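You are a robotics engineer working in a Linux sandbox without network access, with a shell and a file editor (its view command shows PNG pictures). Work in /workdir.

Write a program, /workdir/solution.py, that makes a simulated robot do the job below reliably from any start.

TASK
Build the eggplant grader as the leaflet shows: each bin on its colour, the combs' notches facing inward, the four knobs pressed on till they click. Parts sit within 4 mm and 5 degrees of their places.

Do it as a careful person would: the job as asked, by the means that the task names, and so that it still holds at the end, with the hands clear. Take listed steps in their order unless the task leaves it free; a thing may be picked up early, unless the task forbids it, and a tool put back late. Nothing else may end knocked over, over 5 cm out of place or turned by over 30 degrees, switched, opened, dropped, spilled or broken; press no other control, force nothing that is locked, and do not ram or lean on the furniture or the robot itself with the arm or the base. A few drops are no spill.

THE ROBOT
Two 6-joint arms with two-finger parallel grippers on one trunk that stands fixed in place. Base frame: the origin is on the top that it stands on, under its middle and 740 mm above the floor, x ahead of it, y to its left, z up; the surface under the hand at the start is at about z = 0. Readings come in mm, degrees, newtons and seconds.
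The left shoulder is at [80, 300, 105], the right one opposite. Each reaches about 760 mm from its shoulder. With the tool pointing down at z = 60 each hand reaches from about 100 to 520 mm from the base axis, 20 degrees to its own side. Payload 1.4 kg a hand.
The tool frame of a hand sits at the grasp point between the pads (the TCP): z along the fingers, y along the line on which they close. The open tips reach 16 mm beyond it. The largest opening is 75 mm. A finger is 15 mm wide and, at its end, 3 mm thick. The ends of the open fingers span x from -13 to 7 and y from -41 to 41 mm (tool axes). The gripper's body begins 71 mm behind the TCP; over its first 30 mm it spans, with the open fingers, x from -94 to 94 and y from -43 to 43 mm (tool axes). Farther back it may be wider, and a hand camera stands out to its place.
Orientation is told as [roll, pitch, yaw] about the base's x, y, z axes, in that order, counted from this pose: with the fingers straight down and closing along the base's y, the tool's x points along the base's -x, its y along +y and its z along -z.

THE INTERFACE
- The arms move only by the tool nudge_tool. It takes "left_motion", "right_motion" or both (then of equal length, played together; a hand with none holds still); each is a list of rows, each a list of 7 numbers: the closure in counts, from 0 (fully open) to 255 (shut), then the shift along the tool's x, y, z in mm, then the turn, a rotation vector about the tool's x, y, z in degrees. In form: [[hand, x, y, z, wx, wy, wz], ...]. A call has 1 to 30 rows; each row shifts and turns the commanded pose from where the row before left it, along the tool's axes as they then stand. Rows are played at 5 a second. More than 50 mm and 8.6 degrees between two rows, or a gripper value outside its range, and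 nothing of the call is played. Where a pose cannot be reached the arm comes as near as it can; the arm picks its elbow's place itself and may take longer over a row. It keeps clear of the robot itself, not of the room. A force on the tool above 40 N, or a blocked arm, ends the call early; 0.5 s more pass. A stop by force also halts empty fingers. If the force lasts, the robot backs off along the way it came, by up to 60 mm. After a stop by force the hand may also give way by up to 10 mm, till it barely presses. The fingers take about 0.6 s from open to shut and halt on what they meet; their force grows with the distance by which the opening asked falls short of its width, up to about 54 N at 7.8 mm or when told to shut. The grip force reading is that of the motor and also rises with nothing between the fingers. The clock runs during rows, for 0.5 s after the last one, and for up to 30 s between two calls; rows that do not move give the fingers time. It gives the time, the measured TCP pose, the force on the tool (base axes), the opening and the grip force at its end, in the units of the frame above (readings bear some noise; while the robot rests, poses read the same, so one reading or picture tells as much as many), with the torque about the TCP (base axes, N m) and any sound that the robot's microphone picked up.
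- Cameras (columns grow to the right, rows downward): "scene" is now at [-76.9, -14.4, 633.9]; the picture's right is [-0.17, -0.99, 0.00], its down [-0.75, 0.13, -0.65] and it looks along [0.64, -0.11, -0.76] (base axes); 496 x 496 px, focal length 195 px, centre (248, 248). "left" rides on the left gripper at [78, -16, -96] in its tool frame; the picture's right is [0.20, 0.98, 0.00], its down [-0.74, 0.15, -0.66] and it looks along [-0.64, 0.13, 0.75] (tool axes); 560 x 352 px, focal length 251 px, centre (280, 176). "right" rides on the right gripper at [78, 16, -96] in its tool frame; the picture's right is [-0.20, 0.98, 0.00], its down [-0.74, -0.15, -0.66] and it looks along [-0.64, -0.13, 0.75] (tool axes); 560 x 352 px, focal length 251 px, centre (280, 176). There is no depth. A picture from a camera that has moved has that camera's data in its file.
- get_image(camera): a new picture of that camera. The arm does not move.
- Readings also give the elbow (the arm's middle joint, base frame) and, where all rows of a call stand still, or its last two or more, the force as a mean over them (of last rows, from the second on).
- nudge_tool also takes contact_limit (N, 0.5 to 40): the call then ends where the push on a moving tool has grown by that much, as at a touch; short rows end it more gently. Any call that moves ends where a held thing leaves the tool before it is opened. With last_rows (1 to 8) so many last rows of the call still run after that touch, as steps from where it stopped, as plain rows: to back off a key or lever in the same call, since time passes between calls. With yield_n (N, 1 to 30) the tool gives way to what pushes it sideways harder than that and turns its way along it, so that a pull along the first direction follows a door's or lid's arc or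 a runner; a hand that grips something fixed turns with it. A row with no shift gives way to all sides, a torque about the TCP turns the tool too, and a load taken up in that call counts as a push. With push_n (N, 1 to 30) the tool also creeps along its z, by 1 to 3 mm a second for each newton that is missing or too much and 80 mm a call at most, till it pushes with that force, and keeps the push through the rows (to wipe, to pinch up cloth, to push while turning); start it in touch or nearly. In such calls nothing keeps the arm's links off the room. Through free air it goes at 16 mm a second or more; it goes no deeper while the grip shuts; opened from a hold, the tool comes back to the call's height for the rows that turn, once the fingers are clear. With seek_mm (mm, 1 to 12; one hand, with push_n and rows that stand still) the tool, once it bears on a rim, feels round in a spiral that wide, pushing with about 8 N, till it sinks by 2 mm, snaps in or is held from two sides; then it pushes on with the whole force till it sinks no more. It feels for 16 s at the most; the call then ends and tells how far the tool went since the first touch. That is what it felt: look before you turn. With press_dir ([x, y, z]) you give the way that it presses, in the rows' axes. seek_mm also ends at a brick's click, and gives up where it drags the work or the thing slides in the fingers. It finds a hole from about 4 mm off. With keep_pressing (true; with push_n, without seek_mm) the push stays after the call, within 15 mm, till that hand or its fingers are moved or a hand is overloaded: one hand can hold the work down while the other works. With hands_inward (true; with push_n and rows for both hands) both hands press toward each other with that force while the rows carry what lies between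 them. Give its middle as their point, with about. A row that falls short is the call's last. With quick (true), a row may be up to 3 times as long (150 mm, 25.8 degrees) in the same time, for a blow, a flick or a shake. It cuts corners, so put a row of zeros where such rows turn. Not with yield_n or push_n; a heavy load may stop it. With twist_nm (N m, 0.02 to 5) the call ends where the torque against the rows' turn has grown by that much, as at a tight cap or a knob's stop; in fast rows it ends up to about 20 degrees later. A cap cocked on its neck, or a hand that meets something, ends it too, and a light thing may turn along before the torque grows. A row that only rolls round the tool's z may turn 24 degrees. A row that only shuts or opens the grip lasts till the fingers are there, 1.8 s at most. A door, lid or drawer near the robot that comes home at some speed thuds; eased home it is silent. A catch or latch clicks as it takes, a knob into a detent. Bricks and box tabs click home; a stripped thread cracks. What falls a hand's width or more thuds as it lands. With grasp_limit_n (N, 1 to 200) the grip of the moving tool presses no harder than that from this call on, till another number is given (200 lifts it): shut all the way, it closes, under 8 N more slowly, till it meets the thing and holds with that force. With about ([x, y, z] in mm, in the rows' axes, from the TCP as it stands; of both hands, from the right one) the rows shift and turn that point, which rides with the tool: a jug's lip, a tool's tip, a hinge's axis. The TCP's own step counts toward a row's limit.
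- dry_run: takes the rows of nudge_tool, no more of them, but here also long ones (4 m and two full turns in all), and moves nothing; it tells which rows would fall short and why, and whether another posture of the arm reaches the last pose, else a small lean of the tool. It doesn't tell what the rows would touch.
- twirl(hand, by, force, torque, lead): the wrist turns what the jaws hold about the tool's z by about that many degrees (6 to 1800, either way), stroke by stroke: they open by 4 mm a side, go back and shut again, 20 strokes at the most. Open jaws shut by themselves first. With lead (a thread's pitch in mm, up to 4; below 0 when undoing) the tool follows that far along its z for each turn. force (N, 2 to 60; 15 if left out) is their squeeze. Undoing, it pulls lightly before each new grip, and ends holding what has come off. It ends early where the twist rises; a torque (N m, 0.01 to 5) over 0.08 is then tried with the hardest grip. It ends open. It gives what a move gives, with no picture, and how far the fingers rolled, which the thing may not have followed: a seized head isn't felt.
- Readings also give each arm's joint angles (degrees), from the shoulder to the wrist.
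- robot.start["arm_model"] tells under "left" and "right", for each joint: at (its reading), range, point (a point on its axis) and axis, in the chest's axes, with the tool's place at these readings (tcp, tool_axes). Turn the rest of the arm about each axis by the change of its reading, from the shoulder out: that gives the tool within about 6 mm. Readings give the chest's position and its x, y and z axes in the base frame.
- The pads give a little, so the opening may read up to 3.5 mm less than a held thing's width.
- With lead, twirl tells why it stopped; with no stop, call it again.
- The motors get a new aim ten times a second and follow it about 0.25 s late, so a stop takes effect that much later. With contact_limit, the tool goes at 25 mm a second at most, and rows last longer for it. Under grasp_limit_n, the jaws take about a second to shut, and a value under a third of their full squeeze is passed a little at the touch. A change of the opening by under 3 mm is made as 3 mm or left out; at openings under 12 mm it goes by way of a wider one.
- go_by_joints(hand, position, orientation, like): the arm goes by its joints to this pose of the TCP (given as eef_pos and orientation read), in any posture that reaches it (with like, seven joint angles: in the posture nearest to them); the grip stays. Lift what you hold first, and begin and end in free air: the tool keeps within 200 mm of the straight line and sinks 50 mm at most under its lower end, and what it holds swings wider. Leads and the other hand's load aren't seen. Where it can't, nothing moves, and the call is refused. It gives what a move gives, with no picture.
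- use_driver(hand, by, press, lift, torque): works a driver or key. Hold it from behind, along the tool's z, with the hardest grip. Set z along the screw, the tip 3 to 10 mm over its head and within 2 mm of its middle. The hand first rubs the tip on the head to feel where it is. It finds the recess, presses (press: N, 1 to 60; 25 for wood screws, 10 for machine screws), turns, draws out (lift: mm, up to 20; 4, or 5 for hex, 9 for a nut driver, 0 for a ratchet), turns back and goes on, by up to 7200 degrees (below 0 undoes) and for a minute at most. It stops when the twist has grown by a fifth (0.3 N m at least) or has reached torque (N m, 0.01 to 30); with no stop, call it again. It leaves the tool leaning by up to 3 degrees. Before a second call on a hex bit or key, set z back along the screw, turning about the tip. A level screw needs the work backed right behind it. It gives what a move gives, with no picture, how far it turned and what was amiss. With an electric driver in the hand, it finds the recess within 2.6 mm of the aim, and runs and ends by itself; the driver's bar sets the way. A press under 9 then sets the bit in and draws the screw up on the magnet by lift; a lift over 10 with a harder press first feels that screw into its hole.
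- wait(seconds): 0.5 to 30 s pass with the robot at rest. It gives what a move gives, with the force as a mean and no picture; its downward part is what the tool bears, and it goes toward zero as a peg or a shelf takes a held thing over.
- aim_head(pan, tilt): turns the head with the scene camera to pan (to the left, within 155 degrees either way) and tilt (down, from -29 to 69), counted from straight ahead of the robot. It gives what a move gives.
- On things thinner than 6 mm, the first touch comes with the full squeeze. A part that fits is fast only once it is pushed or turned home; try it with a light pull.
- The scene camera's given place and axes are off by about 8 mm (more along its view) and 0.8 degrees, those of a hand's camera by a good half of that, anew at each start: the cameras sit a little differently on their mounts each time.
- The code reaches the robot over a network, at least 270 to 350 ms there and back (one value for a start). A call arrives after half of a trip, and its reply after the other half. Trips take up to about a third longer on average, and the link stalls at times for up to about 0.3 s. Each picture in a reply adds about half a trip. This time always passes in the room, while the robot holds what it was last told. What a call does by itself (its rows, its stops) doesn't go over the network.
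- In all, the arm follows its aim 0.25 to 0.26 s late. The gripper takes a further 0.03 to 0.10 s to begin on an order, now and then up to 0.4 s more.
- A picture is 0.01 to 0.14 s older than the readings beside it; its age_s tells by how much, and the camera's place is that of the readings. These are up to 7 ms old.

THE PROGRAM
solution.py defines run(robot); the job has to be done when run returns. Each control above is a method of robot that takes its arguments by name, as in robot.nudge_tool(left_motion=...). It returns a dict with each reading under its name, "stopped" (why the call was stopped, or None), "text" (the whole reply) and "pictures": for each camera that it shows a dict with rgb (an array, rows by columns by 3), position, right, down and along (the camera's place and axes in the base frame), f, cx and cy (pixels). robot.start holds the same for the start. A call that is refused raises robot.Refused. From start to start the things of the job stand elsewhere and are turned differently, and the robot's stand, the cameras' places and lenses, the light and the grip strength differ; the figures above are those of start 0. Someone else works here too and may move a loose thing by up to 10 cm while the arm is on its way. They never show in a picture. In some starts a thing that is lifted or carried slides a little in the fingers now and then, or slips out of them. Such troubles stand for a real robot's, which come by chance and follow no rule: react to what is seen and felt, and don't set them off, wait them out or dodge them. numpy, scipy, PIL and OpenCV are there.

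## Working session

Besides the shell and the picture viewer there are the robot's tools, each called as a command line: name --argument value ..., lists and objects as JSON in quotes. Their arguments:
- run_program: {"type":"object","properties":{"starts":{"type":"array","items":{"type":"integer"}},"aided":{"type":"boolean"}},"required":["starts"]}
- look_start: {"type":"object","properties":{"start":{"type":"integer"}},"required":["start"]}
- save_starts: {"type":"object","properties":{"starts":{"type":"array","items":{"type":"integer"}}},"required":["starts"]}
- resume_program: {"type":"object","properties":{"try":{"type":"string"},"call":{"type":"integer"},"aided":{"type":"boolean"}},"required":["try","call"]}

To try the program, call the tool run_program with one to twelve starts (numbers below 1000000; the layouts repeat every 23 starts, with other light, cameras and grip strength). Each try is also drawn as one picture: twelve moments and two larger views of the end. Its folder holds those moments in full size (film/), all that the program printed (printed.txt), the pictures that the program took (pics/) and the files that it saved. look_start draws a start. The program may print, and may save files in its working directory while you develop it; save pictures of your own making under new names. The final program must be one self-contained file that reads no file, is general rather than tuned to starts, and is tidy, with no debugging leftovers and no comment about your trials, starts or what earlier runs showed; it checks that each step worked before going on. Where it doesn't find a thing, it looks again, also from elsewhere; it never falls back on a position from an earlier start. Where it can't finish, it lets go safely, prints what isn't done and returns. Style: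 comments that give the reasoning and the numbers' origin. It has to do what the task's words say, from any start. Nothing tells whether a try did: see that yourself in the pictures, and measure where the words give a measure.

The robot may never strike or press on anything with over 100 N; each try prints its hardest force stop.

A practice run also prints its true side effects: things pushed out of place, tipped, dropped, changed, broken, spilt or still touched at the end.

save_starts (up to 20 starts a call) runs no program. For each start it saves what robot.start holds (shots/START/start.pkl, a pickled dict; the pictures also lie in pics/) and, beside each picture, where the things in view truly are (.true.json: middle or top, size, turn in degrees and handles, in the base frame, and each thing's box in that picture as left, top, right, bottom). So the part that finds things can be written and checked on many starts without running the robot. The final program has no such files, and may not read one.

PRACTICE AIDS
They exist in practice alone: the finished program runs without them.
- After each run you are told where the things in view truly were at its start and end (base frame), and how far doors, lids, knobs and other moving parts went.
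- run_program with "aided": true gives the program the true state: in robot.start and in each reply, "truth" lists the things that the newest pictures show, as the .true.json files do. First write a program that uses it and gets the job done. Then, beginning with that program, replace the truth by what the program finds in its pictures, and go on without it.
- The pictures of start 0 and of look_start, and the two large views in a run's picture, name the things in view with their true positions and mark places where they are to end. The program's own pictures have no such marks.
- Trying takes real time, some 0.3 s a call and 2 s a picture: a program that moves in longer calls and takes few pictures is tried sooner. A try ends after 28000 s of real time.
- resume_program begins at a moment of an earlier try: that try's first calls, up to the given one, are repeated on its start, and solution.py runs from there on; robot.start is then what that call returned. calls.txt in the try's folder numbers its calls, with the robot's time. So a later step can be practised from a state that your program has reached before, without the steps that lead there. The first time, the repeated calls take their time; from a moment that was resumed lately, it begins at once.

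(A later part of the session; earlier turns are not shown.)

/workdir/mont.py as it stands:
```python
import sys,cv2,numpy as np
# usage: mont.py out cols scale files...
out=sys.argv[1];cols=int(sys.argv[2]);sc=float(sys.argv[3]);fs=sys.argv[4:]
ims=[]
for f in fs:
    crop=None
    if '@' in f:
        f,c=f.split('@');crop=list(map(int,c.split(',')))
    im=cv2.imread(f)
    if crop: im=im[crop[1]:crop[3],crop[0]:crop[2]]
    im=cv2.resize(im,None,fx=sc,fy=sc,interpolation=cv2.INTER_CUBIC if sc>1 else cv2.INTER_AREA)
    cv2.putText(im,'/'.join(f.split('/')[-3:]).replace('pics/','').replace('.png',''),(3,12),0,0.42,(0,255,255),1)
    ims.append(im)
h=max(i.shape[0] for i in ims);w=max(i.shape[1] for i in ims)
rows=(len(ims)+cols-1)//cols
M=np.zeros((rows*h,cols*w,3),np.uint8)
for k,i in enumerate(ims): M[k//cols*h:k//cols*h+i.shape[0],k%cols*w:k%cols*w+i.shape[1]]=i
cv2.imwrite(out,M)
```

View /workdir/runs/038_start136/film.png

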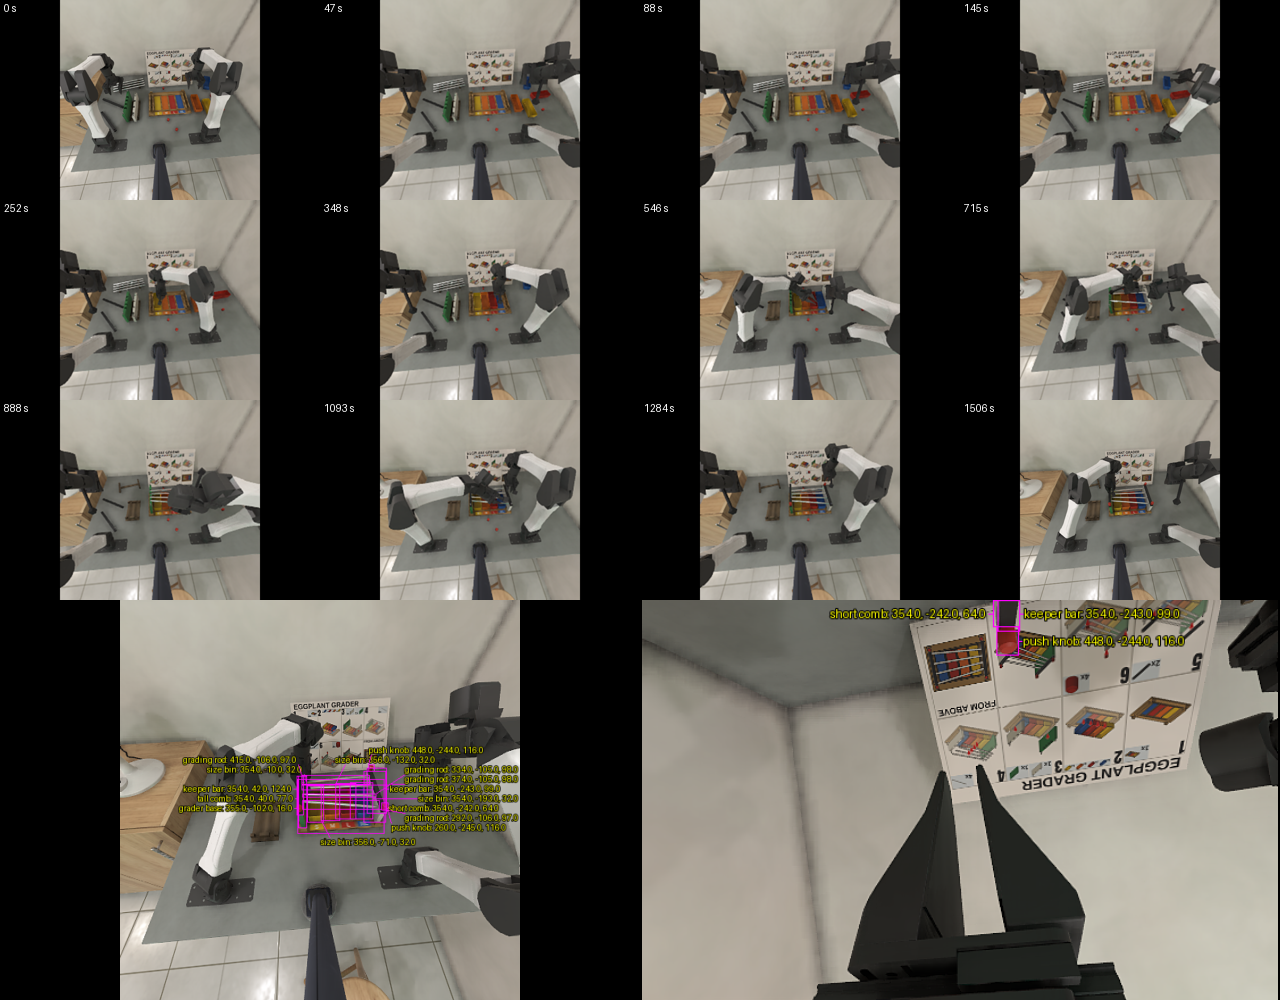

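```bash
cd /workdir && cat dev/p85_fitter.py dev/p90_job.py
```

```text
# ---------------------------------------------------------------------------
# Picking a part up and putting it into its seat
# ---------------------------------------------------------------------------

HELD_BACK = 3.0              # mm: a hand that stays so far above its aim has set its part on a rim


class Fitter:
    def __init__(self, world, planner, scout):
        self.world, self.planner, self.scout = world, planner, scout

    def install(self, part, seat):
        """Bring a part to its seat, or else a step nearer to it."""
        move = None
        try:
            for thing in [taker.root() for taker in seat.takers()[:1]] + [part]:
                if thing.missed:
                    self.scout.find_again(thing)
            move = self.planner.move(part, seat)
            if not move:
                part.forget()                      # it may not even be what it was taken for
                raise Mishap(f"no way to take the {part.name} to its place")
            if self.pick(part, move):
                self.put(part, move.arm, move.seat)
        except Mishap:
            part.failures.append(move)
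            raise

    def inspect(self, seats, votes=None):
        """Look the seats over till the pictures agree, and empty those whose part is not in place.

        votes: what earlier pictures told of each.  Where a click was heard, that tells it better than any.
        """
        def undecided(seat):
            return abs(sum(votes[seat])) < (2 if -1 in votes[seat] else 1)

        votes = {seat: (votes or {}).get(seat, []) for seat in seats if not seat.clicks}
        self.world.at_work = [seat.parent.root() for seat in seats[:1]]
        doubters = {seat: [] for seat in votes}    # pictures from the same side err alike
        for seat in list(votes) * 3:
            middle = apply(seat.pose(), seat.part.shape.hull()).mean(0)
            eye = undecided(seat) and self.scout.look_at(middle, seat.part, doubters[seat][-1:])
            for other in filter(undecided, votes) if eye else ():
                votes[other].append(self.world.verdict(eye, other.part, other))
                doubters[other] += [eye.camera()[:3, 3]] * (votes[other][-1] < 0)
        for seat in votes:
            if sum(votes[seat]) < 0:
                print(f"the {seat.part.name} is not in its place")
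                seat.part.forget()
                seat.part = None
            else:
                seat.part.missed = False

    def free_hands(self):
        """Put down on the table what a hand still holds, or note that it is gone."""
        for arm in self.world.arms:
            part = arm.held
            if part and arm.gripping():
                arm.lift = part.grips.weight
                arm.go(self.planner.way_out(arm, arm.pose(), 25), step=5, free=False)
                spot = self.planner.put_down_spot(arm)
                if not spot:
                    raise Mishap(f"no room to put the {part.name} down")
                self.put(part, arm, spot)
                part.forget()                      # it may not be the way up that it is believed to be
            elif part:
                part.forget()
                arm.held, arm.lift = None, 0.0
                arm.open_to(part.grips.wide)
                arm.go(self.planner.way_out(arm, arm.pose(), 25), free=False)

    def lower_and_let_go(self, arm):
        """The last resort for a held part: straight down till it touches something."""
        part = arm.held
        height = apply(part.pose(), part.shape.hull())[:, 2].min()
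        arm.go(raised(arm.pose(), -height), step=5, free=False, contact_limit=6)
        arm.held, arm.lift = None, 0.0
        arm.open_to(part.grips.wide)
        arm.go(backed(arm.pose()), step=6, free=False)

    def pick(self, part, move):
        """Take a part and lift it.  False if it turned out to lie elsewhere."""
        world, scout, arm, grips = self.world, self.scout, move.arm, part.grips
        world.at_work = [part]
        scout.rest(world.other(arm))
        arm.open_to(grips.wide)
        planned = part.pose()
        scout.travel(arm, arm.solve(backed(planned @ move.grasp)))
        for back in (22, 8):
            world.look(arm)
            shift, angle = gap(part.pose(), planned)
            if back > 8 and 0 < part.seen < 0.62 and not (part.parent or part.fallen):
                part.forget()                      # moved along its length, it still shows half of its edges
            if not part.found() or part.missed or shift > 12 or angle > 6 and part.period > 1:
                arm.go(backed(planned @ move.grasp), step=6, free=False)
                return False
            there = arm.go(backed(part.pose() @ move.grasp, back), step=6)
            if not there:
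                break
        if not there or arm.settle(part.pose() @ move.grasp, 1.0) > 4:
            arm.go(backed(arm.pose()), step=6, free=False)
            raise Mishap(f"the hand does not get to the {part.name}")
        arm.open_to(0)
        if not max(grips.width - 5, 0.8) < arm.width < grips.width + 2:
            arm.open_to(grips.wide)
            part.forget()
            arm.go(backed(arm.pose()), step=6)
            raise Mishap(f"the fingers missed the {part.name}")
        self._take_hold(arm, part, move)
        arm.lift = grips.weight
        arm.go(self.planner.way_out(arm, arm.pose(), 30), step=6, free=False)
        world.look(arm)
        return True

    def _take_hold(self, arm, part, move):
        """Believe that the part goes with the hand, squared up between the pads."""
        part.attach(arm, inv(move.alike))
        arm.held, arm.held_width, grasp, part.fallen = part, arm.width, move.alike @ move.grasp, False
        part.loosen([0.5, 3, 0.5, 2, 0.7, 2])

        def off(x):
            T = part.relative(x) @ grasp
            return np.r_[apply(T, PINCH * UP)[1] / 0.3, T[[0, 2], 1] / np.radians(0.7)]

        self.world.belief.require(off, part.block)

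    def _tool_for(self, part, seat, miss):
        return seat.missed_by(miss) @ inv(part.relative())

    def _post_watcher(self, arm, part, seat, unlike=()):
        """Bring the other hand's camera to where it best shows what the arm's own cannot.  False if that fails."""
        watcher = self.world.other(arm)
        now, sunk = arm.joints(), seat.stages()[0].sunk
        home = self._tool_for(part, seat, 0 * sunk)
        busy = [arm.balls()]
        for T in (home, backed(home)):
            with arm.imagined_at(np.where(np.isnan(arm.solve(T)), now, arm.solve(T))):
                busy.append(arm.balls())
        ends = apply(seat.pose(), seat.points()) + (seat.depth if len(seat.ends) == 1 else 0) * UP
        size = np.ptp(ends, axis=0).max()
        watcher.open_to(15)
        with arm.imagined_at(arm.solve(self._tool_for(part, seat, sunk + 3 * UP))):
            views = self.planner.best_views(watcher, [ends.mean(0), ends[0], ends[-1]], (135 + 0.2 * size, 260 + 0.4 * size),
                                            part, seat.ends, arm, unlike, others=np.concatenate(busy))
        return self.scout.visit(watcher, views)

    def put(self, part, arm, seat):
        world = self.world
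        world.at_work = [part] + seat.takers()
        clicks = world.clicks
        for _ in range(2):
            eyes = self._approach(part, arm, seat)
            if self._insert(part, arm, seat, eyes[0]) and self._seat(part, arm, seat):
                break
            arm.go(self.planner.way_out(arm, arm.pose(), seat.depth + 15), step=5, free=False)
            part.loosen(2 * SLIP)
        else:
            raise Mishap(f"the {part.name} does not go into its place")
        if seat.clicks and world.clicks == clicks:
            self._press(part, arm, seat)
        self._let_go(part, arm, seat)
        for eye in eyes[::-1]:
            world.look(eye)
        votes = [world.verdict(eye, part, seat) for eye in eyes if seat.parent and not seat.clicks]
        arm.go(self.planner.way_out(arm, arm.pose(), 0), free=False)
        seat.part = part
        if seat.parent:
            self.inspect([seat], {seat: votes})

    def _approach(self, part, arm, seat):
        """Bring the part close over its seat.  Gives the cameras that watch it, the better one first."""
        world = self.world
        above = self._tool_for(part, seat, seat.stages()[0].hover[:1] * [0, 0, 1])
        self.scout.travel(arm, arm.solve(self.planner.way_out(arm, above, 16)))
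        world.look(arm)
        eyes = [arm]
        if not seat.roomy and self._post_watcher(arm, part, seat):
            eyes.insert(0, world.other(arm))
            blur = self.planner.blur(eyes[0], part, seat.ends)[:, 0, 0]
            seat.ends = [seat.ends[k] for k in np.argsort(blur)]      # the end that shows better goes in first
            world.look(eyes[0])
        arm.go(self._tool_for(part, seat, seat.stages()[0].hover + 6 * UP), step=5)
        for eye in eyes[::-1]:
            world.look(eye)
        return eyes

    def _insert(self, part, arm, seat, eye):
        """Get each end of the part into its opening; false if that fails.

        The wrist is too soft to slide a part about on a rim, so one that lands there is lifted and aimed anew.
        If it slides up to a stop, there is only one way to err lengthwise: the first end is too near
        that stop, or else the second is kept out because the first has not come up to it.
        """
        stages = seat.stages()
        hunts = [Hunt(stage.window) for stage in stages]
        end = steps = 0
        for _ in range(9):
            stage, aside = stages[end], np.zeros((len(seat.ends), 3))
            aside[end:, :2] = hunts[end].aim()
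            aside[:, 1] += 0.55 * seat.slide * steps
            if end and seat.slide:
                arm.go(self._tool_for(part, seat, stage.hover + aside), step=2.5, free=False)
            else:
                self._hover(part, arm, seat, end, stage.hover + aside, eye)
            held_back = self._sink(part, arm, seat, end, stage.sunk + aside)
            self.world.look(eye)
            done = min(seat.ends_in(part.pose()), end if held_back else 2)
            if not seat.parent or done == len(seat.ends) and not part.missed:
                return True
            if part.missed:
                return False
            done = min(done, len(stages) - 1)
            if done == end:
                steps = np.clip(steps + (-1 if end else 1), -3, 3)
                hunts[end].failed((seat.miss(part.pose()) - stage.hover)[end, :2])
                # One camera tells little along its line of sight, so it is moved when the misses add up.
                if hunts[end].misses % 3 == 0 and not seat.roomy and self._post_watcher(arm, part, seat, eye.camera()[:3, 3]):
                    eye, hunts[end] = self.world.other(arm), Hunt(stage.window)
                    self.world.look(eye)
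            end = done
        return False

    def _sink(self, part, arm, seat, end, miss):
        """Lower one end into its opening.  True if it is felt to rest on a pin's tip, which tells its height.

        The arm gives about 1 mm to the newton, so these few millimetres press only lightly.
        """
        def above_tip(x):
            return (part.pose(x) @ np.r_[seat.points()[end], 1] - seat.parent.pose(x) @ top)[2:3] / 0.6

        aim = self._tool_for(part, seat, miss)
        arm.go(aim, step=2.5, free=False)
        self._touched(part, seat)
        if seat.roomy or seat.slide or arm.pose()[2, 3] - aim[2, 3] < HELD_BACK:
            return False
        top = seat.relative() @ np.r_[seat.points()[end] + seat.depth * UP, 1]
        if abs(seat.miss(part.pose())[end, 2] - seat.depth) < 4.5:
            arm.shake()
            self.world.belief.require(above_tip, uses(part, seat.parent))
        return True

    def _hover(self, part, arm, seat, end, miss, eye):
        """Hold one end right over its opening.  Friction stops the joints a little differently each time."""
        looked = False
        for count in range(14):
            off = (seat.miss(part.pose()) - miss)[end]
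            if max(np.hypot(*off[:2] / seat.window), abs(off[2]) / 3) > 0.4 + 0.03 * count:
                arm.go(self._tool_for(part, seat, miss), step=4)
                looked = False
            elif looked or not seat.parent:
                return
            else:
                self.world.look(eye)
                looked = True

    def _touched(self, part, seat):
        part.loosen(PIVOT)
        for taker in seat.takers():
            taker.loosen(taker.give)

    def _seat(self, part, arm, seat):
        """Lower the part all the way, in the middle of its play.  False if the hand stays too high for that.

        An end on a rim would keep the part's middle up by half the depth, however it turns in the fingers.
        """
        arm.go(self._tool_for(part, seat, np.zeros((1, 3))), step=3, free=False)
        if np.abs(seat.miss(part.pose())).max() > 1.5:
            arm.go(self._tool_for(part, seat, 2.5 * UP[None]), step=3)
        arm.lift = 0.0
        arm.go(self._tool_for(part, seat, np.zeros((1, 3))), step=3, free=False)
        if seat.miss(part.pose())[:, 2].mean() < max(0.38 * seat.depth, 3.8) or not seat.parent:
            return True
        arm.lift = part.grips.weight
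        return False

    def _press(self, part, arm, seat):
        """Press ever harder till it clicks.  Friction takes a sixth, so the last step stays under the stop at 40 N."""
        clicks, home = self.world.clicks, self._tool_for(part, seat, np.zeros((1, 3)))
        for force in (16, 22, 28, 34, 39, 43):
            arm.lift = -force
            if not arm.go(home, free=False) or self.world.clicks > clicks:
                break
        arm.lift = 0.0
        arm.go(home, free=False)
        if self.world.clicks == clicks:
            raise Mishap(f"the {part.name} does not click")

    def _let_go(self, part, arm, seat):
        arm.held = None
        arm.open_to(part.grips.loose)
        self._touched(part, seat)
        part.attach(seat.parent)
        part.loosen(spread(1.0, 1.5, 2.0, 0.5))          # it settles as the fingers open
        part.rests_at(seat.relative(), seat.window[0])
        if seat.falls:
            part.forget()
        arm.go(backed(arm.pose(), 30), step=6)


# ---------------------------------------------------------------------------
# The job
# ---------------------------------------------------------------------------

PATIENCE = 2700.0            # s for one step of the leaflet: six times what it takes if nothing goes wrong


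class Job:
    def __init__(self, robot):
        self.world = world = World(robot)
        self.planner = Planner(world)
        self.scout = Scout(world, self.planner)
        self.fitter = Fitter(world, self.planner, self.scout)

        # Big things come first: what is found is masked in the search for the rest.
        self.leaflet = world.add(Thing, "leaflet", leaflet_shape(), grain=6, period=360)
        self.base = world.add(Thing, "base", base_shape(), grain=6, period=360)
        self.base.give = spread(0.6, 0, 0, 0.2)
        grips = bin_grips(bin_shape("red"))
        self.bins = [world.add(Part, f"{colour} bin", bin_shape(colour), grips, colour, grain=5) for colour in CELLS]
        holder = world.add(Thing, "comb holder", holder_shape(), period=360)
        self.combs = []
        for colour, T in (("green", flat(-27, 0, 0, HOLDER_FLOOR)), ("white", flat(27, 0, 180, HOLDER_FLOOR))):
            shape = comb_shape(colour)
            self.combs.append(world.add(Part, f"{colour} comb", shape, comb_grips(shape, colour), colour))
            self.combs[-1].put(holder, T, [0.8, 2, 0.2, 0.2, 0.3, 0.4])
            self.combs[-1].give = np.array([0.4, 0.4, 0.05, 0.05, 1.2, 0.2])       # it rocks in its slot
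        rack = world.add(Thing, "rod rest", rack_shape(), grain=3, period=360)
        grips = rod_grips(rod_shape())
        self.rods = [world.add(Part, "rod", rod_shape(), grips, grain=3) for _ in RACK_SLOTS]
        for rod, x in zip(self.rods, RACK_SLOTS):
            rod.put(rack, pose((x, 0, RACK_HEIGHT)), [0.4, 1, 0.2, 0.1, 0.1, 0.2])
        grips = keeper_grips(keeper_shape())       # shadows look like a keeper bar, so it needs more proof
        self.keepers = [world.add(Part, "keeper bar", keeper_shape(), grips, topples=[90], grain=3.5, proof=0.76)
                        for _ in range(2)]
        grips = knob_grips(knob_shape())
        self.knobs = [world.add(Part, "knob", knob_shape(), grips, topples=[90, 180], grain=2.5, period=1)
                      for _ in range(4)]
        self.seats = set()                         # those of the steps begun so far

    def prepare(self):
        world, scout = self.world, self.scout
        for arm in world.arms:             # straight up and back from the table
            arm.run_through([REST])
        scout.overview(0.65)
        for thing in (self.leaflet, self.base):
            if not thing.found():
                raise Mishap(f"the {thing.name} is not to be seen")
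            thing.confirmed = True
        for arm in world.arms:
            scout.tune(arm, self.base)
        world.look(world.head)
        scout.survey()

    @contextmanager
    def imagined_built(self):
        """For as long as this lasts, believe that all but the knobs is in its place."""
        saved, seated = self.world.save(), []
        for seat in self.bin_seats() + self.comb_seats() + self.rod_seats() + self.keeper_seats():
            seated.append(next(part for part in seat.parts if part not in seated))
            seated[-1].put(seat.parent, seat.relative(), np.zeros(6))
        try:
            yield
        finally:
            self.world.restore(saved)

    def bring_forward(self, knob):
        """Put a knob aside while that is easy, if the grader would wall it in later."""
        planner, seats = self.planner, self.knob_seats()

        def handy(T, enough):
            return enough(move and move.cost < 4 for move in (planner.direct(knob, T, seat) for seat in seats))

        spots = sorted(planner.free_spots(knob, 150), key=partial(planner.ease, knob, knob.pose()))
        with self.imagined_built():
            spot = not handy(knob.pose(), any) and next((spot for spot in spots if handy(spot.pose(), all)), None)
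        if spot:
            with suppress(Mishap):         # there is another chance when its turn comes
                self.fill([spot])

    def build(self):
        """The leaflet's steps.  The bins are looked over again before the rods shut them in."""
        for knob in self.knobs:
            self.bring_forward(knob)
        bins = self.bin_seats()
        for seats in (bins, bins + self.comb_seats(), self.rod_seats(), self.keeper_seats(), self.knob_seats()):
            self.seats.update(seats)
            for _ in range(3):
                self.fill(seats)
                self.fitter.inspect(seats)
                if all(seat.part for seat in seats):
                    break
            else:
                self.fill(seats)

    def fill(self, seats):
        """Fill the empty seats, and deal with whatever goes wrong on the way."""
        deadline = self.world.time + PATIENCE
        for _ in range(12 + 3 * len(seats)):
            if all(seat.part for seat in seats) or self.world.time > deadline:
                break
            try:
                self.fitter.free_hands()
                for thing in self.world.things:
                    if thing.anchor is None:
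                        self.scout.find_again(thing)
                self.fitter.install(*self.next_step(seats))
            except Mishap as mishap:
                print(f"{mishap}; trying anew")
        if not all(seat.part for seat in seats):
            raise Mishap("too many tries have failed")

    def next_step(self, seats):
        """The first empty seat and its part; but of parts that are all alike, a fallen one or else the easiest."""
        empty = [seat for seat in seats if not seat.part]
        empty = [seat for seat in empty if seat.parts == empty[0].parts]
        parts = [part for part in empty[0].parts if part not in [seat.part for seat in seats]]
        ease = np.array([[self.planner.ease(part, part.pose(), seat) for seat in empty] for part in parts]).clip(0, 20)
        rows, columns = linear_sum_assignment(ease)
        delay = np.array([12 * len(part.failures) - 40 * (part.fallen and None not in part.failures) for part in parts])
        k = (ease[rows, columns] + delay[rows]).argmin()
        return parts[rows[k]], empty[columns[k]]

    def leave(self):
        """End with the hands empty and drawn in, whatever has gone before."""
        for _ in range(3):
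            with suppress(Mishap):
                self.fitter.free_hands()
        for arm in self.world.arms:
            with suppress(Mishap):
                if arm.held:
                    self.fitter.lower_and_let_go(arm)
                self.scout.rest(arm)

    def left_over(self):
        seated = [seat.part for seat in self.seats if seat.part and seat.part.found() and seat.holds(seat.part.pose())]
        return [part.name for part in self.world.things if isinstance(part, Part) and part not in seated]

    def bin_seats(self):
        """From the far end on: each is held by the wall that faces the cells still empty."""
        base = self.base
        store = np.mean([part.pose()[:3, 3] for part in self.bins], 0)
        ends = [((0, y, 0), base) for y in (-BIN_FOOT[1], BIN_FOOT[1])]
        return [Seat([part], base, flat(CELLS[part.colour], 0, 0, BOARD), RIB_HEIGHT, ends, (2.5, 2.5), lift=BIN_HEIGHT + 15)
                for part in self.bins[::1 if apply(inv(base.pose()), store)[0] > 0 else -1]]

    def comb_seats(self):
        ends = [((0, y, 0), self.base) for y in (-90, 90)]
        return [Seat([part], self.base, flat(side * SLOT, 0, 90 + 90 * side, BOARD), RAIL_TOP - BOARD, ends, (1.0, 3.0), 2.5)
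                for part, side in zip(self.combs, (-1, 1))]

    def rod_seats(self):
        return [RodSeat(self.rods, self.base, self.combs, number) for number in range(4)]

    def keeper_seats(self):
        return [Seat(self.keepers, comb, pose(COMB_TOP[comb.colour] * UP), PIN_LENGTH, [((0, y, 0), comb) for y in (-PIN, PIN)])
                for comb in self.combs]

    def knob_seats(self):
        return [Seat(self.knobs, comb, pose((0, y, COMB_TOP[comb.colour] + KEEPER_HEIGHT)), PIN_LENGTH - KEEPER_HEIGHT,
                     [((0, 0, 0), comb)], clicks=True) for comb in self.combs for y in (-PIN, PIN)]


def run(robot):
    job = Job(robot)
    try:
        job.prepare()
        job.build()
    except Mishap as mishap:
        print(f"giving up: {mishap}")
    job.leave()
    print("not built in: " + ", ".join(job.left_over()) if job.left_over() else "the grader is built")
```

```bash
cd /workdir && ls runs/038_start136/pics/*.png | tail -14 | xargs -n1 basename | tr '\n' ' ' && python3 mont.py v/a.png 3 1 $(ls runs/038_start136/pics/*.png | tail -9) && for f in $(ls runs/038_start136/pics/*.json | tail -6); do echo $f; python3 -c "
import json,sys
d=json.load(open('$f')); print({k:v for k,v in d.items() if k in ('position','along','age_s')})"; done
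```

```text
698_right.png 699_left.png 704_left.png 706_left.png 714_left.png 716_left.png 719_right.png 721_left.png 722_right.png 726_right.png 734_right.png 737_right.png 748_left.png 749_right.png runs/038_start136/pics/722_right.json
{'position': [441.6, -184.2, 170.4], 'along': [0.1894, 0.9318, 0.3096], 'age_s': 0.05}
runs/038_start136/pics/726_right.json
{'position': [441.7, -184.2, 170.4], 'along': [0.1891, 0.9319, 0.3096], 'age_s': 0.05}
runs/038_start136/pics/734_right.json
{'position': [441.7, -184.0, 170.4], 'along': [0.1886, 0.932, 0.3096], 'age_s': 0.024}
runs/038_start136/pics/737_right.json
{'position': [441.7, -184.0, 170.3], 'along': [0.1885, 0.932, 0.3096], 'age_s': 0.033}
runs/038_start136/pics/748_left.json
{'position': [321.5, 17.1, 144.0], 'along': [0.8324, 0.2224, -0.5076], 'age_s': 0.046}
runs/038_start136/pics/749_right.json
{'position': [442.0, -183.7, 170.4], 'along': [0.1874, 0.9322, 0.3095], 'age_s': 0.035}
```

View /workdir/v/a.png

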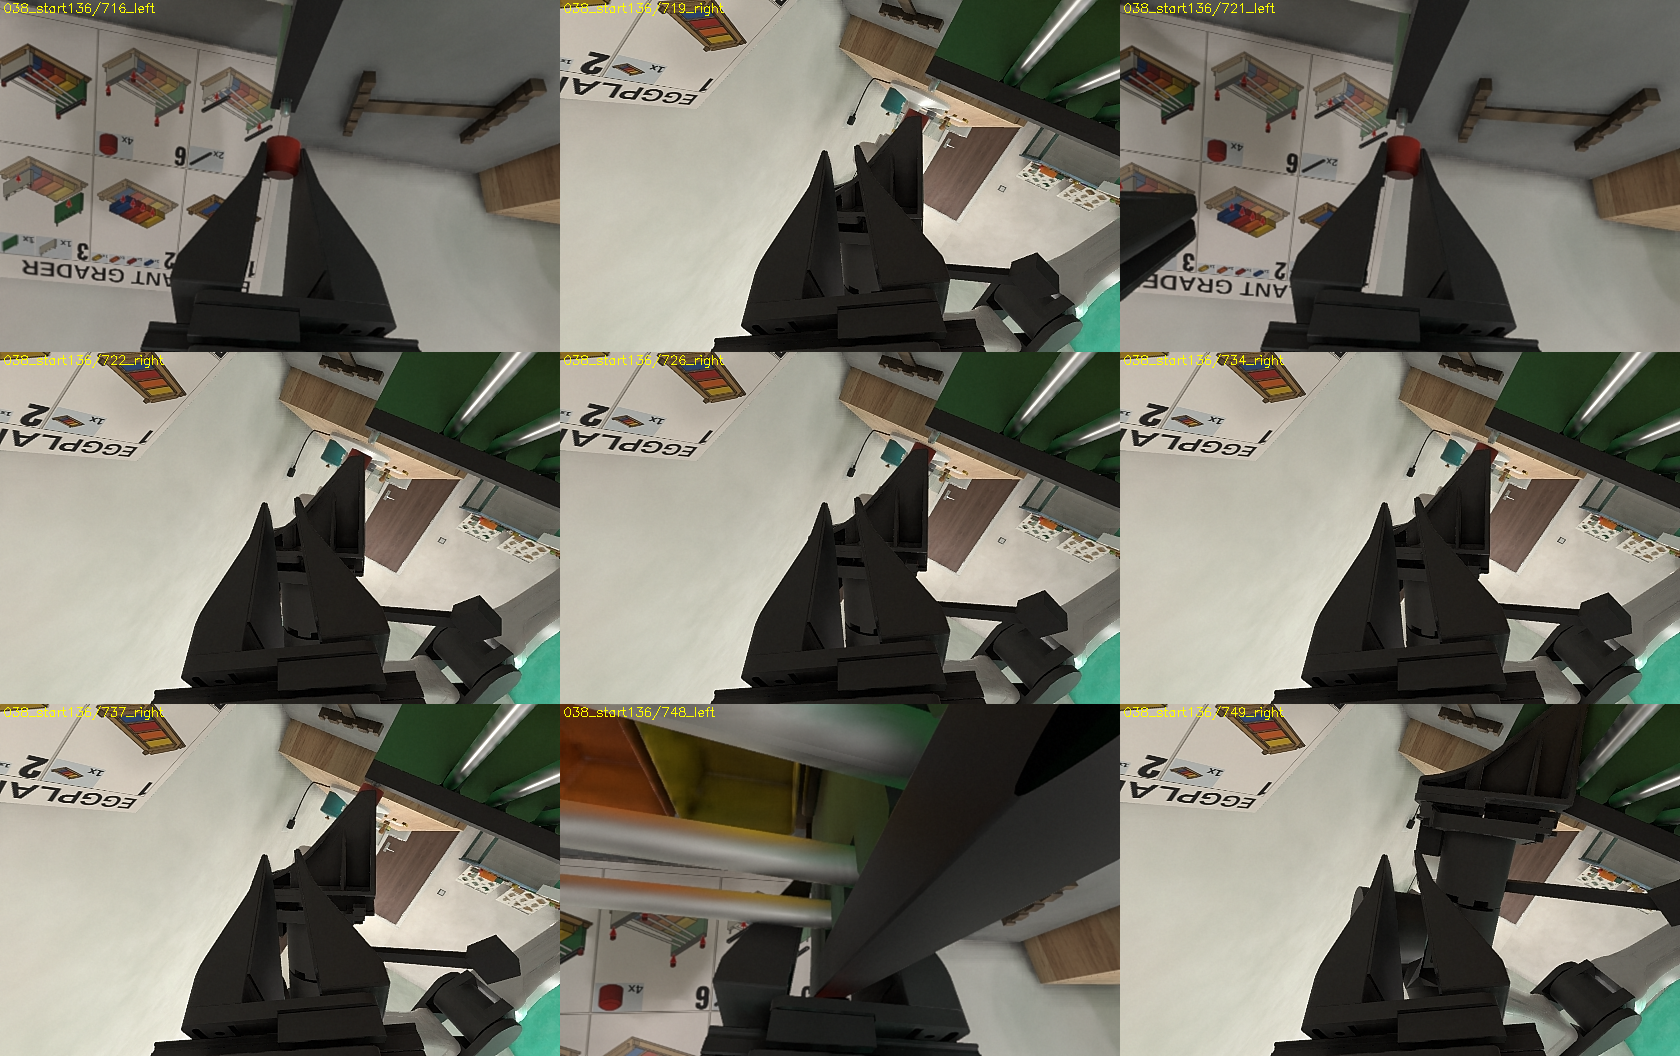

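```bash
cd /workdir && cat dev/p50_arm.py dev/p80_survey.py
```

```text
# ---------------------------------------------------------------------------
# An arm: where its tool truly is, and how to get it somewhere
# ---------------------------------------------------------------------------

# The true joint angles differ from the read ones (degrees; from pictures of a known board) by
JOINT_OFFSET = [2.0, 2.0, 2.0, 3.0, 2.5, 3.0]        # a fixed amount,
SAG = np.array([0, 0.06, 0.16, 0.15, 0.4, 0.4])      # this much for each N m of weight,
DRIFT = np.array([0.15, 0.15, 0.2, 0.25, 0.2, 0.25])  # a rest that changes with the posture,
PLAY = np.array([0.12, 0.03, 0.03, 0.04, 0.06, 0.08])  # and backlash, anew after each move.
LINK_MASSES = (1.4, 1.0, 0.5, 0.9)                   # kg: upper arm, forearm, wrist, hand
FRICTION_LAG = [0.2, 0.35, 0.35, 0.4, 0.3, 0.3]      # degrees that a joint trails its command
MOST_LEAD = np.array([0.5, 0.6, 0.7, 1.0, 0.8, 1.0])  # degrees that may be learnt on top of that
STIFFNESS = np.radians([80, 80, 80, 10, 10, 10])     # N m a degree, from pressing on the table
PUSH_STEP = 2.5                                      # N a row: the joints keep pace with each other
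SLIP = np.array([1, 0.1, 1, 0.2, 1, 0.2])            # a held thing slides along the pads (tool axes)
PIVOT = np.array([0.2, 0.05, 0.2, 0.2, 1.5, 0.2])    # but a light touch only turns it between them


class Mishap(Exception):
    """A step did not go as planned."""


def weight_moments(hand, q):
    """Moment of the arm's own weight about each joint (N m)."""
    T, points, axes = chain(hand, q)
    centres = [points[1:3].mean(0), points[2:4].mean(0), points[3], apply(T, (-44, 0, -110))]
    moments = np.zeros(6)
    for centre, mass, last in zip(centres, LINK_MASSES, (1, 2, 3, 5)):
        about = np.cross(centre - points, -9.81e-3 * mass * UP)
        moments[:last + 1] += (about * axes).sum(1)[:last + 1]
    return moments


class Arm:
    """Joint angles are the true ones unless they are called read."""

    def __init__(self, robot, belief, hand, on_reply):
        self.robot, self.belief, self.name, self.on_reply = robot, belief, hand, on_reply
        self.picture = Picture(robot.start["pictures"][hand])
        self.command = read_pose(robot.start, hand)
        self.command_known = False
        self.given_mount = inv(self.command) @ self.picture.camera
        self.read = read_joints(robot.start, hand)
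        self.closure = 0
        self.held, self.held_width = None, 0.0
        self.offset = belief.add(JOINT_OFFSET)
        self.sag = belief.add(0.6 * SAG + 0.03)
        self.foot = belief.add([4, 4, 5, 0.8, 0.8, 0])
        self.drift = belief.add(DRIFT)
        self.play = belief.add(PLAY)
        self.tool = belief.add([0.7, 0.7, 1.5, 0.15, 0.15, 0.15])
        self.mount = belief.add([3, 3, 6, 0.5, 0.5, 0.5])        # as the interface tells
        self.lead = np.zeros(6)                                  # what the command needs on top
        self.lag = np.array(FRICTION_LAG)
        self.lift = self.lifting = 0.0                           # upward force of the fingers: wanted, commanded
        self.note(robot.start)

    # --- where it is

    def note(self, reading):
        self._note_pose(read_pose(reading, self.name), read_joints(reading, self.name))
        self.width = reading[self.name + "_width"]
        self.force = np.array(reading[self.name + "_wrist_force"], float)

    def note_picture(self, picture):
        self.picture = picture
        self._note_pose(picture.camera @ inv(self.given_mount), self.read)

    def _note_pose(self, T, otherwise):
        read = ik(self.name, T)                                  # finer than the angles' own reading
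        if np.isnan(read).any():
            read = otherwise
        moved = np.abs(read - self.read).max()
        if moved > 0.2:
            self.belief.fade(self.drift, np.exp(-(moved / 40) ** 1.5), DRIFT)
            self.belief.fade(self.play, np.exp(-moved), PLAY)
            if self.held:
                self.held.loosen(SLIP * min(0.08 + 0.02 * moved, 0.6))
        self.read, self.moments = read, weight_moments(self.name, read)

    def error(self, x, moments):
        return x[self.offset] + x[self.drift] + x[self.play] + (SAG + x[self.sag]) * moments

    def joints(self, x=None):
        return self.read + self.error(self.belief.x if x is None else x, self.moments)

    def flange(self, x=None):
        return twist((self.belief.x if x is None else x)[self.tool])

    def root(self, x=None):
        axis = pose(ARM_AXIS[self.name])
        return axis @ twist((self.belief.x if x is None else x)[self.foot]) @ inv(axis)

    def pose(self, x=None):
        return self.root(x) @ fk(self.name, self.joints(x)) @ self.flange(x)

    def chain(self, q):
        """As chain(), with all that is known about this arm."""
        root, (T, points, axes) = self.root(), chain(self.name, q)
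        return root @ T @ self.flange(), apply(root, points), axes @ root[:3, :3].T

    def lens(self, x=None):
        """The camera in the tool's axes."""
        return self.given_mount @ twist((self.belief.x if x is None else x)[self.mount])

    def camera(self, x=None):
        return self.pose(x) @ self.lens(x)

    def used(self):
        return np.r_[self.offset, self.sag, self.foot, self.drift, self.play, self.tool, self.mount]

    def shake(self, share=1.0):
        self.belief.loosen(self.drift, share * DRIFT)

    def solve(self, T):
        return ik(self.name, inv(self.root()) @ T @ inv(self.flange()))

    def gripping(self):
        return self.width > self.held_width / 2

    def opening(self):
        return round(4 * float(self.width)) / 4

    @contextmanager
    def imagined_at(self, q):
        """For as long as this lasts, believe that the joints are at q."""
        read, self.read = self.read, self.read + q - self.joints()
        try:
            yield
        finally:
            self.read = read

    def balls(self):
        """Balls that cover the arm as it stands, in the base frame: links first, fingers last."""
        hand = hand_balls(self.name, self.opening())
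        return np.r_[link_balls(*self.chain(self.joints())[1:]),
                     np.c_[apply(self.pose(), hand[:, :3]), hand[:, 3]]]

    # --- moving

    def _send(self, rows, **options):
        """Play rows; false if they were cut short, when the command is where the tool stopped."""
        for first in range(0, len(rows), 30):
            reply = self.robot.nudge_tool(**{self.name + "_motion": rows[first:first + 30]}, **options)
            self.on_reply(reply)
            cut_short = reply["stopped"] or "out of reach" in reply["text"]
            if cut_short:
                self.command, self.command_known = read_pose(reply, self.name), False
            if self.held and not self.gripping():
                raise Mishap(f"the {self.held.name} slipped out")
            if cut_short:
                return False
        return True

    def _row(self, step=np.eye(4)):
        return [self.closure] + untwist(step).tolist()

    def _giving(self, q):
        """Degrees by which the joints give under the force of the fingers."""
        T, points, axes = chain(self.name, q)
        return (np.cross(apply(T, PINCH * UP) - points, self.lifting * UP) * axes).sum(1) / 1000 / STIFFNESS

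    def _follow(self, path, **options):
        """Lead the joints along a path, ahead of it by what friction and load hold them back."""
        rows, before = [], self.joints()
        for q in path:
            read = q - self.error(self.belief.x, weight_moments(self.name, q))
            way = np.tanh((q - before) / 0.1)
            before = np.clip(before, q - 0.5, q + 0.5)
            self.lifting += np.clip(self.lift - self.lifting, -PUSH_STEP, PUSH_STEP)
            start, self.command = self.command, fk(self.name, read + self.lead + self.lag * way + self._giving(q))
            shift, angle = gap(start, self.command)
            count = int(max(shift / 45, angle / 8)) + 1          # a row may have 50 mm and 8.6 degrees
            poses = [blend(start, self.command, k / count) for k in range(count + 1)]
            rows += [self._row(inv(a) @ b) for a, b in zip(poses, poses[1:])]
        return self._send(rows + [self._row()] * 2, **options), read - self.read, way

    def _learn(self, short, way):
        """Free joints need under a degree.  If they seem to need more, the command is not what it is taken for:
        steps add up their rounding, and the robot cuts small ones short near its body without a word."""
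        self.command_known &= np.abs(short).max() < 1.5 and (np.abs(self.lead + 0.45 * short) < MOST_LEAD).all()
        short = np.clip(short, -1, 1)
        self.lead = np.clip(self.lead + 0.45 * short, -MOST_LEAD, MOST_LEAD)
        self.lag = np.clip(self.lag + 0.1 * short * way, 0.1, 0.5)

    def _fix_command(self):
        """Rows are steps from the command, so it has to be known; go_by_joints sets it outright."""
        T = fk(self.name, self.read + self._giving(self.read))
        angles = Rotation.from_matrix(T[:3, :3] @ DOWN).as_euler("xyz", degrees=True)
        with suppress(self.robot.Refused):
            self.on_reply(self.robot.go_by_joints(hand=self.name, position=T[:3, 3].tolist(), orientation=angles.tolist()))
            self.command, self.command_known, self.lead = T, True, np.zeros(6)

    def run_through(self, corners):
        """Go along straight lines in joint space, through free air.  False if it does not get there."""
        if not self.command_known:
            self._fix_command()
        path, start = [], self.joints()
        for end in corners:
            # Gently off and gently to rest, so that the arm doesn't cut corners or shake its load
            count = int(np.ceil(1.4 * max(sweep(self.name, start, end) / 36, np.abs(end - start).max() / 7)))
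            shares = 0.5 - 0.5 * np.cos(np.pi * np.arange(1, count + 2) / (count + 1))
            path += [start + s * (end - start) for s in shares]
            start = end
        done, short, way = self._follow(path)
        if done:
            self._learn(short, way)
        return done and np.abs(short).max() < 2

    def go(self, T, step=10.0, free=True, **options):
        """Take the tool straight to T, by step mm a row.  Unless free, it may be held back."""
        start = self.pose()
        shift, angle = gap(start, T)
        count = int(max(shift / step, angle * 4 / step, abs(self.lift - self.lifting) / PUSH_STEP)) + 1
        path = self.solve(np.array([blend(start, T, k / count) for k in range(1, count + 1)]))
        if joint_room(path).min() < -3:
            return False
        done, short, way = self._follow(path, **options)
        if done and free:
            self._learn(short, way)
        return done

    def settle(self, T, within, tries=4):
        """Go to T, and again while friction leaves the tool farther off than within.  Gives how far (mm)."""
        for _ in range(tries):
            done = self.go(T)
            shift, angle = gap(self.pose(), T)
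            if not done or max(shift, 1.5 * angle) < within:
                break
        return shift

    def open_to(self, opening):
        closure = int(round(255 * (1 - opening / FULL_OPENING)))
        if closure != self.closure:
            self.closure = closure
            self._send([self._row()] * 3)


def sweep(hand, a, b):
    """About how far the tool, or what it holds, goes between two sets of joint angles (mm)."""
    T = fk(hand, np.linspace(a, b, 6))
    return sum(shift + 1.5 * angle for shift, angle in map(gap, T, T[1:]))


# ---------------------------------------------------------------------------
# Getting about, and finding out where everything is
# ---------------------------------------------------------------------------

def parked(arm, outward):
    """The rest pose, swung outward by so many degrees."""
    return np.r_[outward * np.sign(ARM_AXIS[arm.name][1]), REST[1:]]


class Scout:
    """Moves the arms through free air and looks for things."""

    def __init__(self, world, planner):
        self.world, self.planner = world, planner
        self.swings = cycle((65, -25, 30))

    def floor(self):
        """Height up to which things may stand that are not yet found, or that someone has moved."""
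        return max([35.0] + [t.shape.high[2] + 10 for t in self.world.things if not t.found()])

    def travel(self, arm, goal):
        for _ in range(4):
            corners = self.planner.route(arm, goal, self.floor()) or self._with_room(arm, goal)
            if not corners and not self._get_clear(arm):
                raise Mishap(f"no free way for the {arm.name} arm")
            if corners and arm.run_through(corners):
                return
        raise Mishap(f"the {arm.name} arm is blocked")

    def _get_clear(self, arm):
        """Draw the hand back or up from a spot that is too tight to set out from.  False if that would not help."""
        tools = np.array([raised(backed(arm.pose(), back), up) for up in (0, 30) for back in (0, 30)])
        q = arm.solve(tools)
        room = np.minimum(self.planner.clearance(arm, np.nan_to_num(q)), TRAVEL_GAP)
        best = np.where(joint_room(q) > 1, room - [0, 2, 2, 4], -99).argmax()
        return best > 0 and arm.go(tools[best], step=6, free=False)

    def _with_room(self, arm, goal):
        """The route to a goal after the other arm has made way, or None."""
        other, route = self.world.other(arm), partial(self.planner.route, floor=self.floor())
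        for outward in () if other.held else (0, 35, 55, 70):
            with other.imagined_at(parked(other, outward)):
                corners = route(arm, goal)
            aside = corners and route(other, parked(other, outward))
            if aside and other.run_through(aside):
                return corners
        return None

    def rest(self, arm):
        if np.abs(arm.joints() - REST)[1:].max() > 4 and not self.visit(arm, [parked(arm, a) for a in (0, 35, 70)]):
            raise Mishap(f"the {arm.name} arm cannot be drawn in")

    def swing(self, outward):
        """Swing both arms outward at rest, where they are too high up to meet anything."""
        for arm in self.world.arms:
            self.rest(arm)
        for arm in self.world.arms:
            arm.run_through([parked(arm, outward)])

    def visit(self, arm, views):
        """Go to the first of these views that there is a way to; false if there is none."""
        for q in views[:4]:
            with suppress(Mishap):
                self.travel(arm, q)
                return True
        return False

    def find_missing(self, eye, least):
        """Search the eye's picture for all that is not yet found; true if nothing is missing then."""
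        world = self.world
        for thing in world.things:
            if not thing.parent and not thing.found():
                world.find(eye, thing, least=least)
        return len(world.known()) == len(world.things)

    def overview(self, least):
        """Look over the table with the scene camera, with the arms swung this way and that."""
        for _ in range(3):
            self.swing(next(self.swings))
            self.world.look(self.world.head)
            if self.find_missing(self.world.head, least):
                break
        self.swing(0)

    def tune(self, arm, base):
        """Learn how the camera sits on the hand, and from looks at the base how the arm errs."""
        world, planner = self.world, self.planner
        for opening in (FULL_OPENING, 15, 45):
            arm.open_to(opening)
            world.sight_fingers(arm)
        good = 0
        for _ in range(6):
            # At first the hand may be some centimetres from where it is read.
            target, floor = base.pose()[:3, 3], max(self.floor(), 110 if good else 150)
            if good:
                views = planner.views(arm, target, (300, 420), floor=floor)
                views = views[np.argsort(-np.linalg.norm(views[:8] - arm.joints(), axis=1))]
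            else:
                views = planner.best_views(arm, [target], (300, 420), base, [((0, 0, 0), None)], floor=floor)
            if self.visit(arm, views):
                world.snap(arm)
                good += world.align(arm, base) > GOOD_SHARE
            if good == 3:
                return self.rest(arm)
        raise Mishap(f"the {arm.name} hand's camera does not show the base")

    def nearest_first(self, point):
        return sorted(self.world.arms, key=lambda arm: np.linalg.norm(ARM_AXIS[arm.name] - point))

    def look_at(self, point, thing=None, unlike=(), floor=60):
        """Take a picture of a point on the table, or a thing there, from close by.  Gives the arm used."""
        floor = max(self.floor(), floor)
        for arm in self.nearest_first(point):
            self.rest(self.world.other(arm))
            if thing:
                ends = [(end, None) for end in (thing.shape.low, thing.shape.high)]
                views = self.planner.best_views(arm, [point], (200, 340), thing, ends, unlike=unlike, floor=floor)
            else:
                views = sorted(self.planner.views(arm, point, (200, 340), unlike, floor=floor)[:12],
                               key=lambda q: np.linalg.norm((fk(arm.name, q) @ arm.lens())[:2, 3] - point[:2]))
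            if self.visit(arm, views):
                self.world.look(arm)
                return arm
        return None

    def confirm(self, thing):
        """Check from close by what was found from afar; forget it if it is not there."""
        world = self.world
        for _ in range(2):
            family = world.family(thing)
            main = family[len(family) // 2]
            arm = self.look_at(main.middle(), main)
            if not arm:
                continue
            for other in world.known():
                if not other.parent and not other.confirmed:
                    other.confirmed = world.verify(arm, other)
            self.find_missing(arm, 0.7)
            if thing.confirmed:
                return
        thing.forget()
        world.decoys.append((thing.name, thing.last_pose[:2, 3]))

    def locate(self, part):
        """Find a part within some 200 mm of where it was lost, however it lies.  False if it is not there.

        The best guess so far is looked at from ever other sides, till two pictures in a row leave it unchanged.
        """
        world, shape, last = self.world, part.shape, part.last_pose
        faces = rot("z", yaw_of(last)) @ part.faces          # no fall turns a comb's pockets round
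        centre = apply(last, shape.middle()) * [1, 1, 0]
        spots = cycle([centre] * 3 + list(ring(centre, 140, 5)))
        angle = np.degrees(5 / np.linalg.norm(shape.high - shape.low))
        world.at_work, glimpses, proofs = [], [], 0
        for count in range(16):
            guess, spot = (part.pose(), part.middle()) if part.found() else (last, next(spots))
            eye = self.look_at(spot, part.found() and part, [g.camera[:3, 3] for g in glimpses[-2:]], floor=100)
            guessed, seen = part.found(), part.seen > 0
            part.forget()
            glimpses = glimpses[-4:] + [Glimpse(world, eye, shape)] if eye else glimpses[1:]
            if not eye or len(glimpses) < 2:
                continue
            centres = world.random.choice([centre, spot], 30000) + 45 * world.random.standard_t(3, (30000, 3))
            T, score = best_pose(glimpses, shape, faces, np.r_[[guess] * 20, lying(shape, faces, centres, world.random)], world.random)
            unchanged = guessed and gap(T, guess)[0] < 5
            proofs = (proofs + 1) * (unchanged and seen)
            if score > UNSEEN_MARK + 0.07 and (seen or not unchanged):
                part.put(None, T, spread(2, 1.5, min(angle, 2), angle))
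            if proofs > 1 and score > max(0.55 - 0.03 * count, 0.3):      # a plain view scores 0.5 and more
                world.study(eye)
                part.rests_on_table()
                part.confirmed = part.fallen = True
                return True
        part.forget()
        return False

    def find_again(self, thing):
        """Look for a thing that seems to be gone: once more at its place, then around it, then everywhere."""
        if thing.found():
            self.world.at_work = [thing]
            self.look_at(thing.middle(), thing)
            if not thing.missed:
                return
        if thing.root().missed:
            thing = thing.root()
        for _ in range(2):
            thing.forget()
            if isinstance(thing, Part) and self.locate(thing):
                return
            self.overview(0.6)
            self.survey()
            if not isinstance(thing, Part):        # the survey takes everything to stand upright on the table
                return

    def survey(self):
        """Find everything that is not yet found, and confirm it.  The longer that takes, the less will do."""
        world = self.world
        spots = [np.array([x, y, 0.0]) for y in (-480, 330, -220, 60) for x in (200, 480)]
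        searches = 0
        for _ in range(5 * len(spots) + len(world.things)):
            doubtful = [t for t in world.known() if not t.parent and not t.confirmed]
            if doubtful:
                self.confirm(doubtful[0])
                continue
            if len(world.known()) == len(world.things):
                return
            searches += 1
            least = max(0.66 - 0.015 * searches, 0.5)
            if searches % 5 == 0:
                self.overview(least)
            else:
                spots = spots[1:] + spots[:1]
                arm = self.look_at(spots[-1])
                if arm:
                    self.find_missing(arm, least)
        raise Mishap("not found: " + ", ".join(t.name for t in world.things if not t.found()))
```

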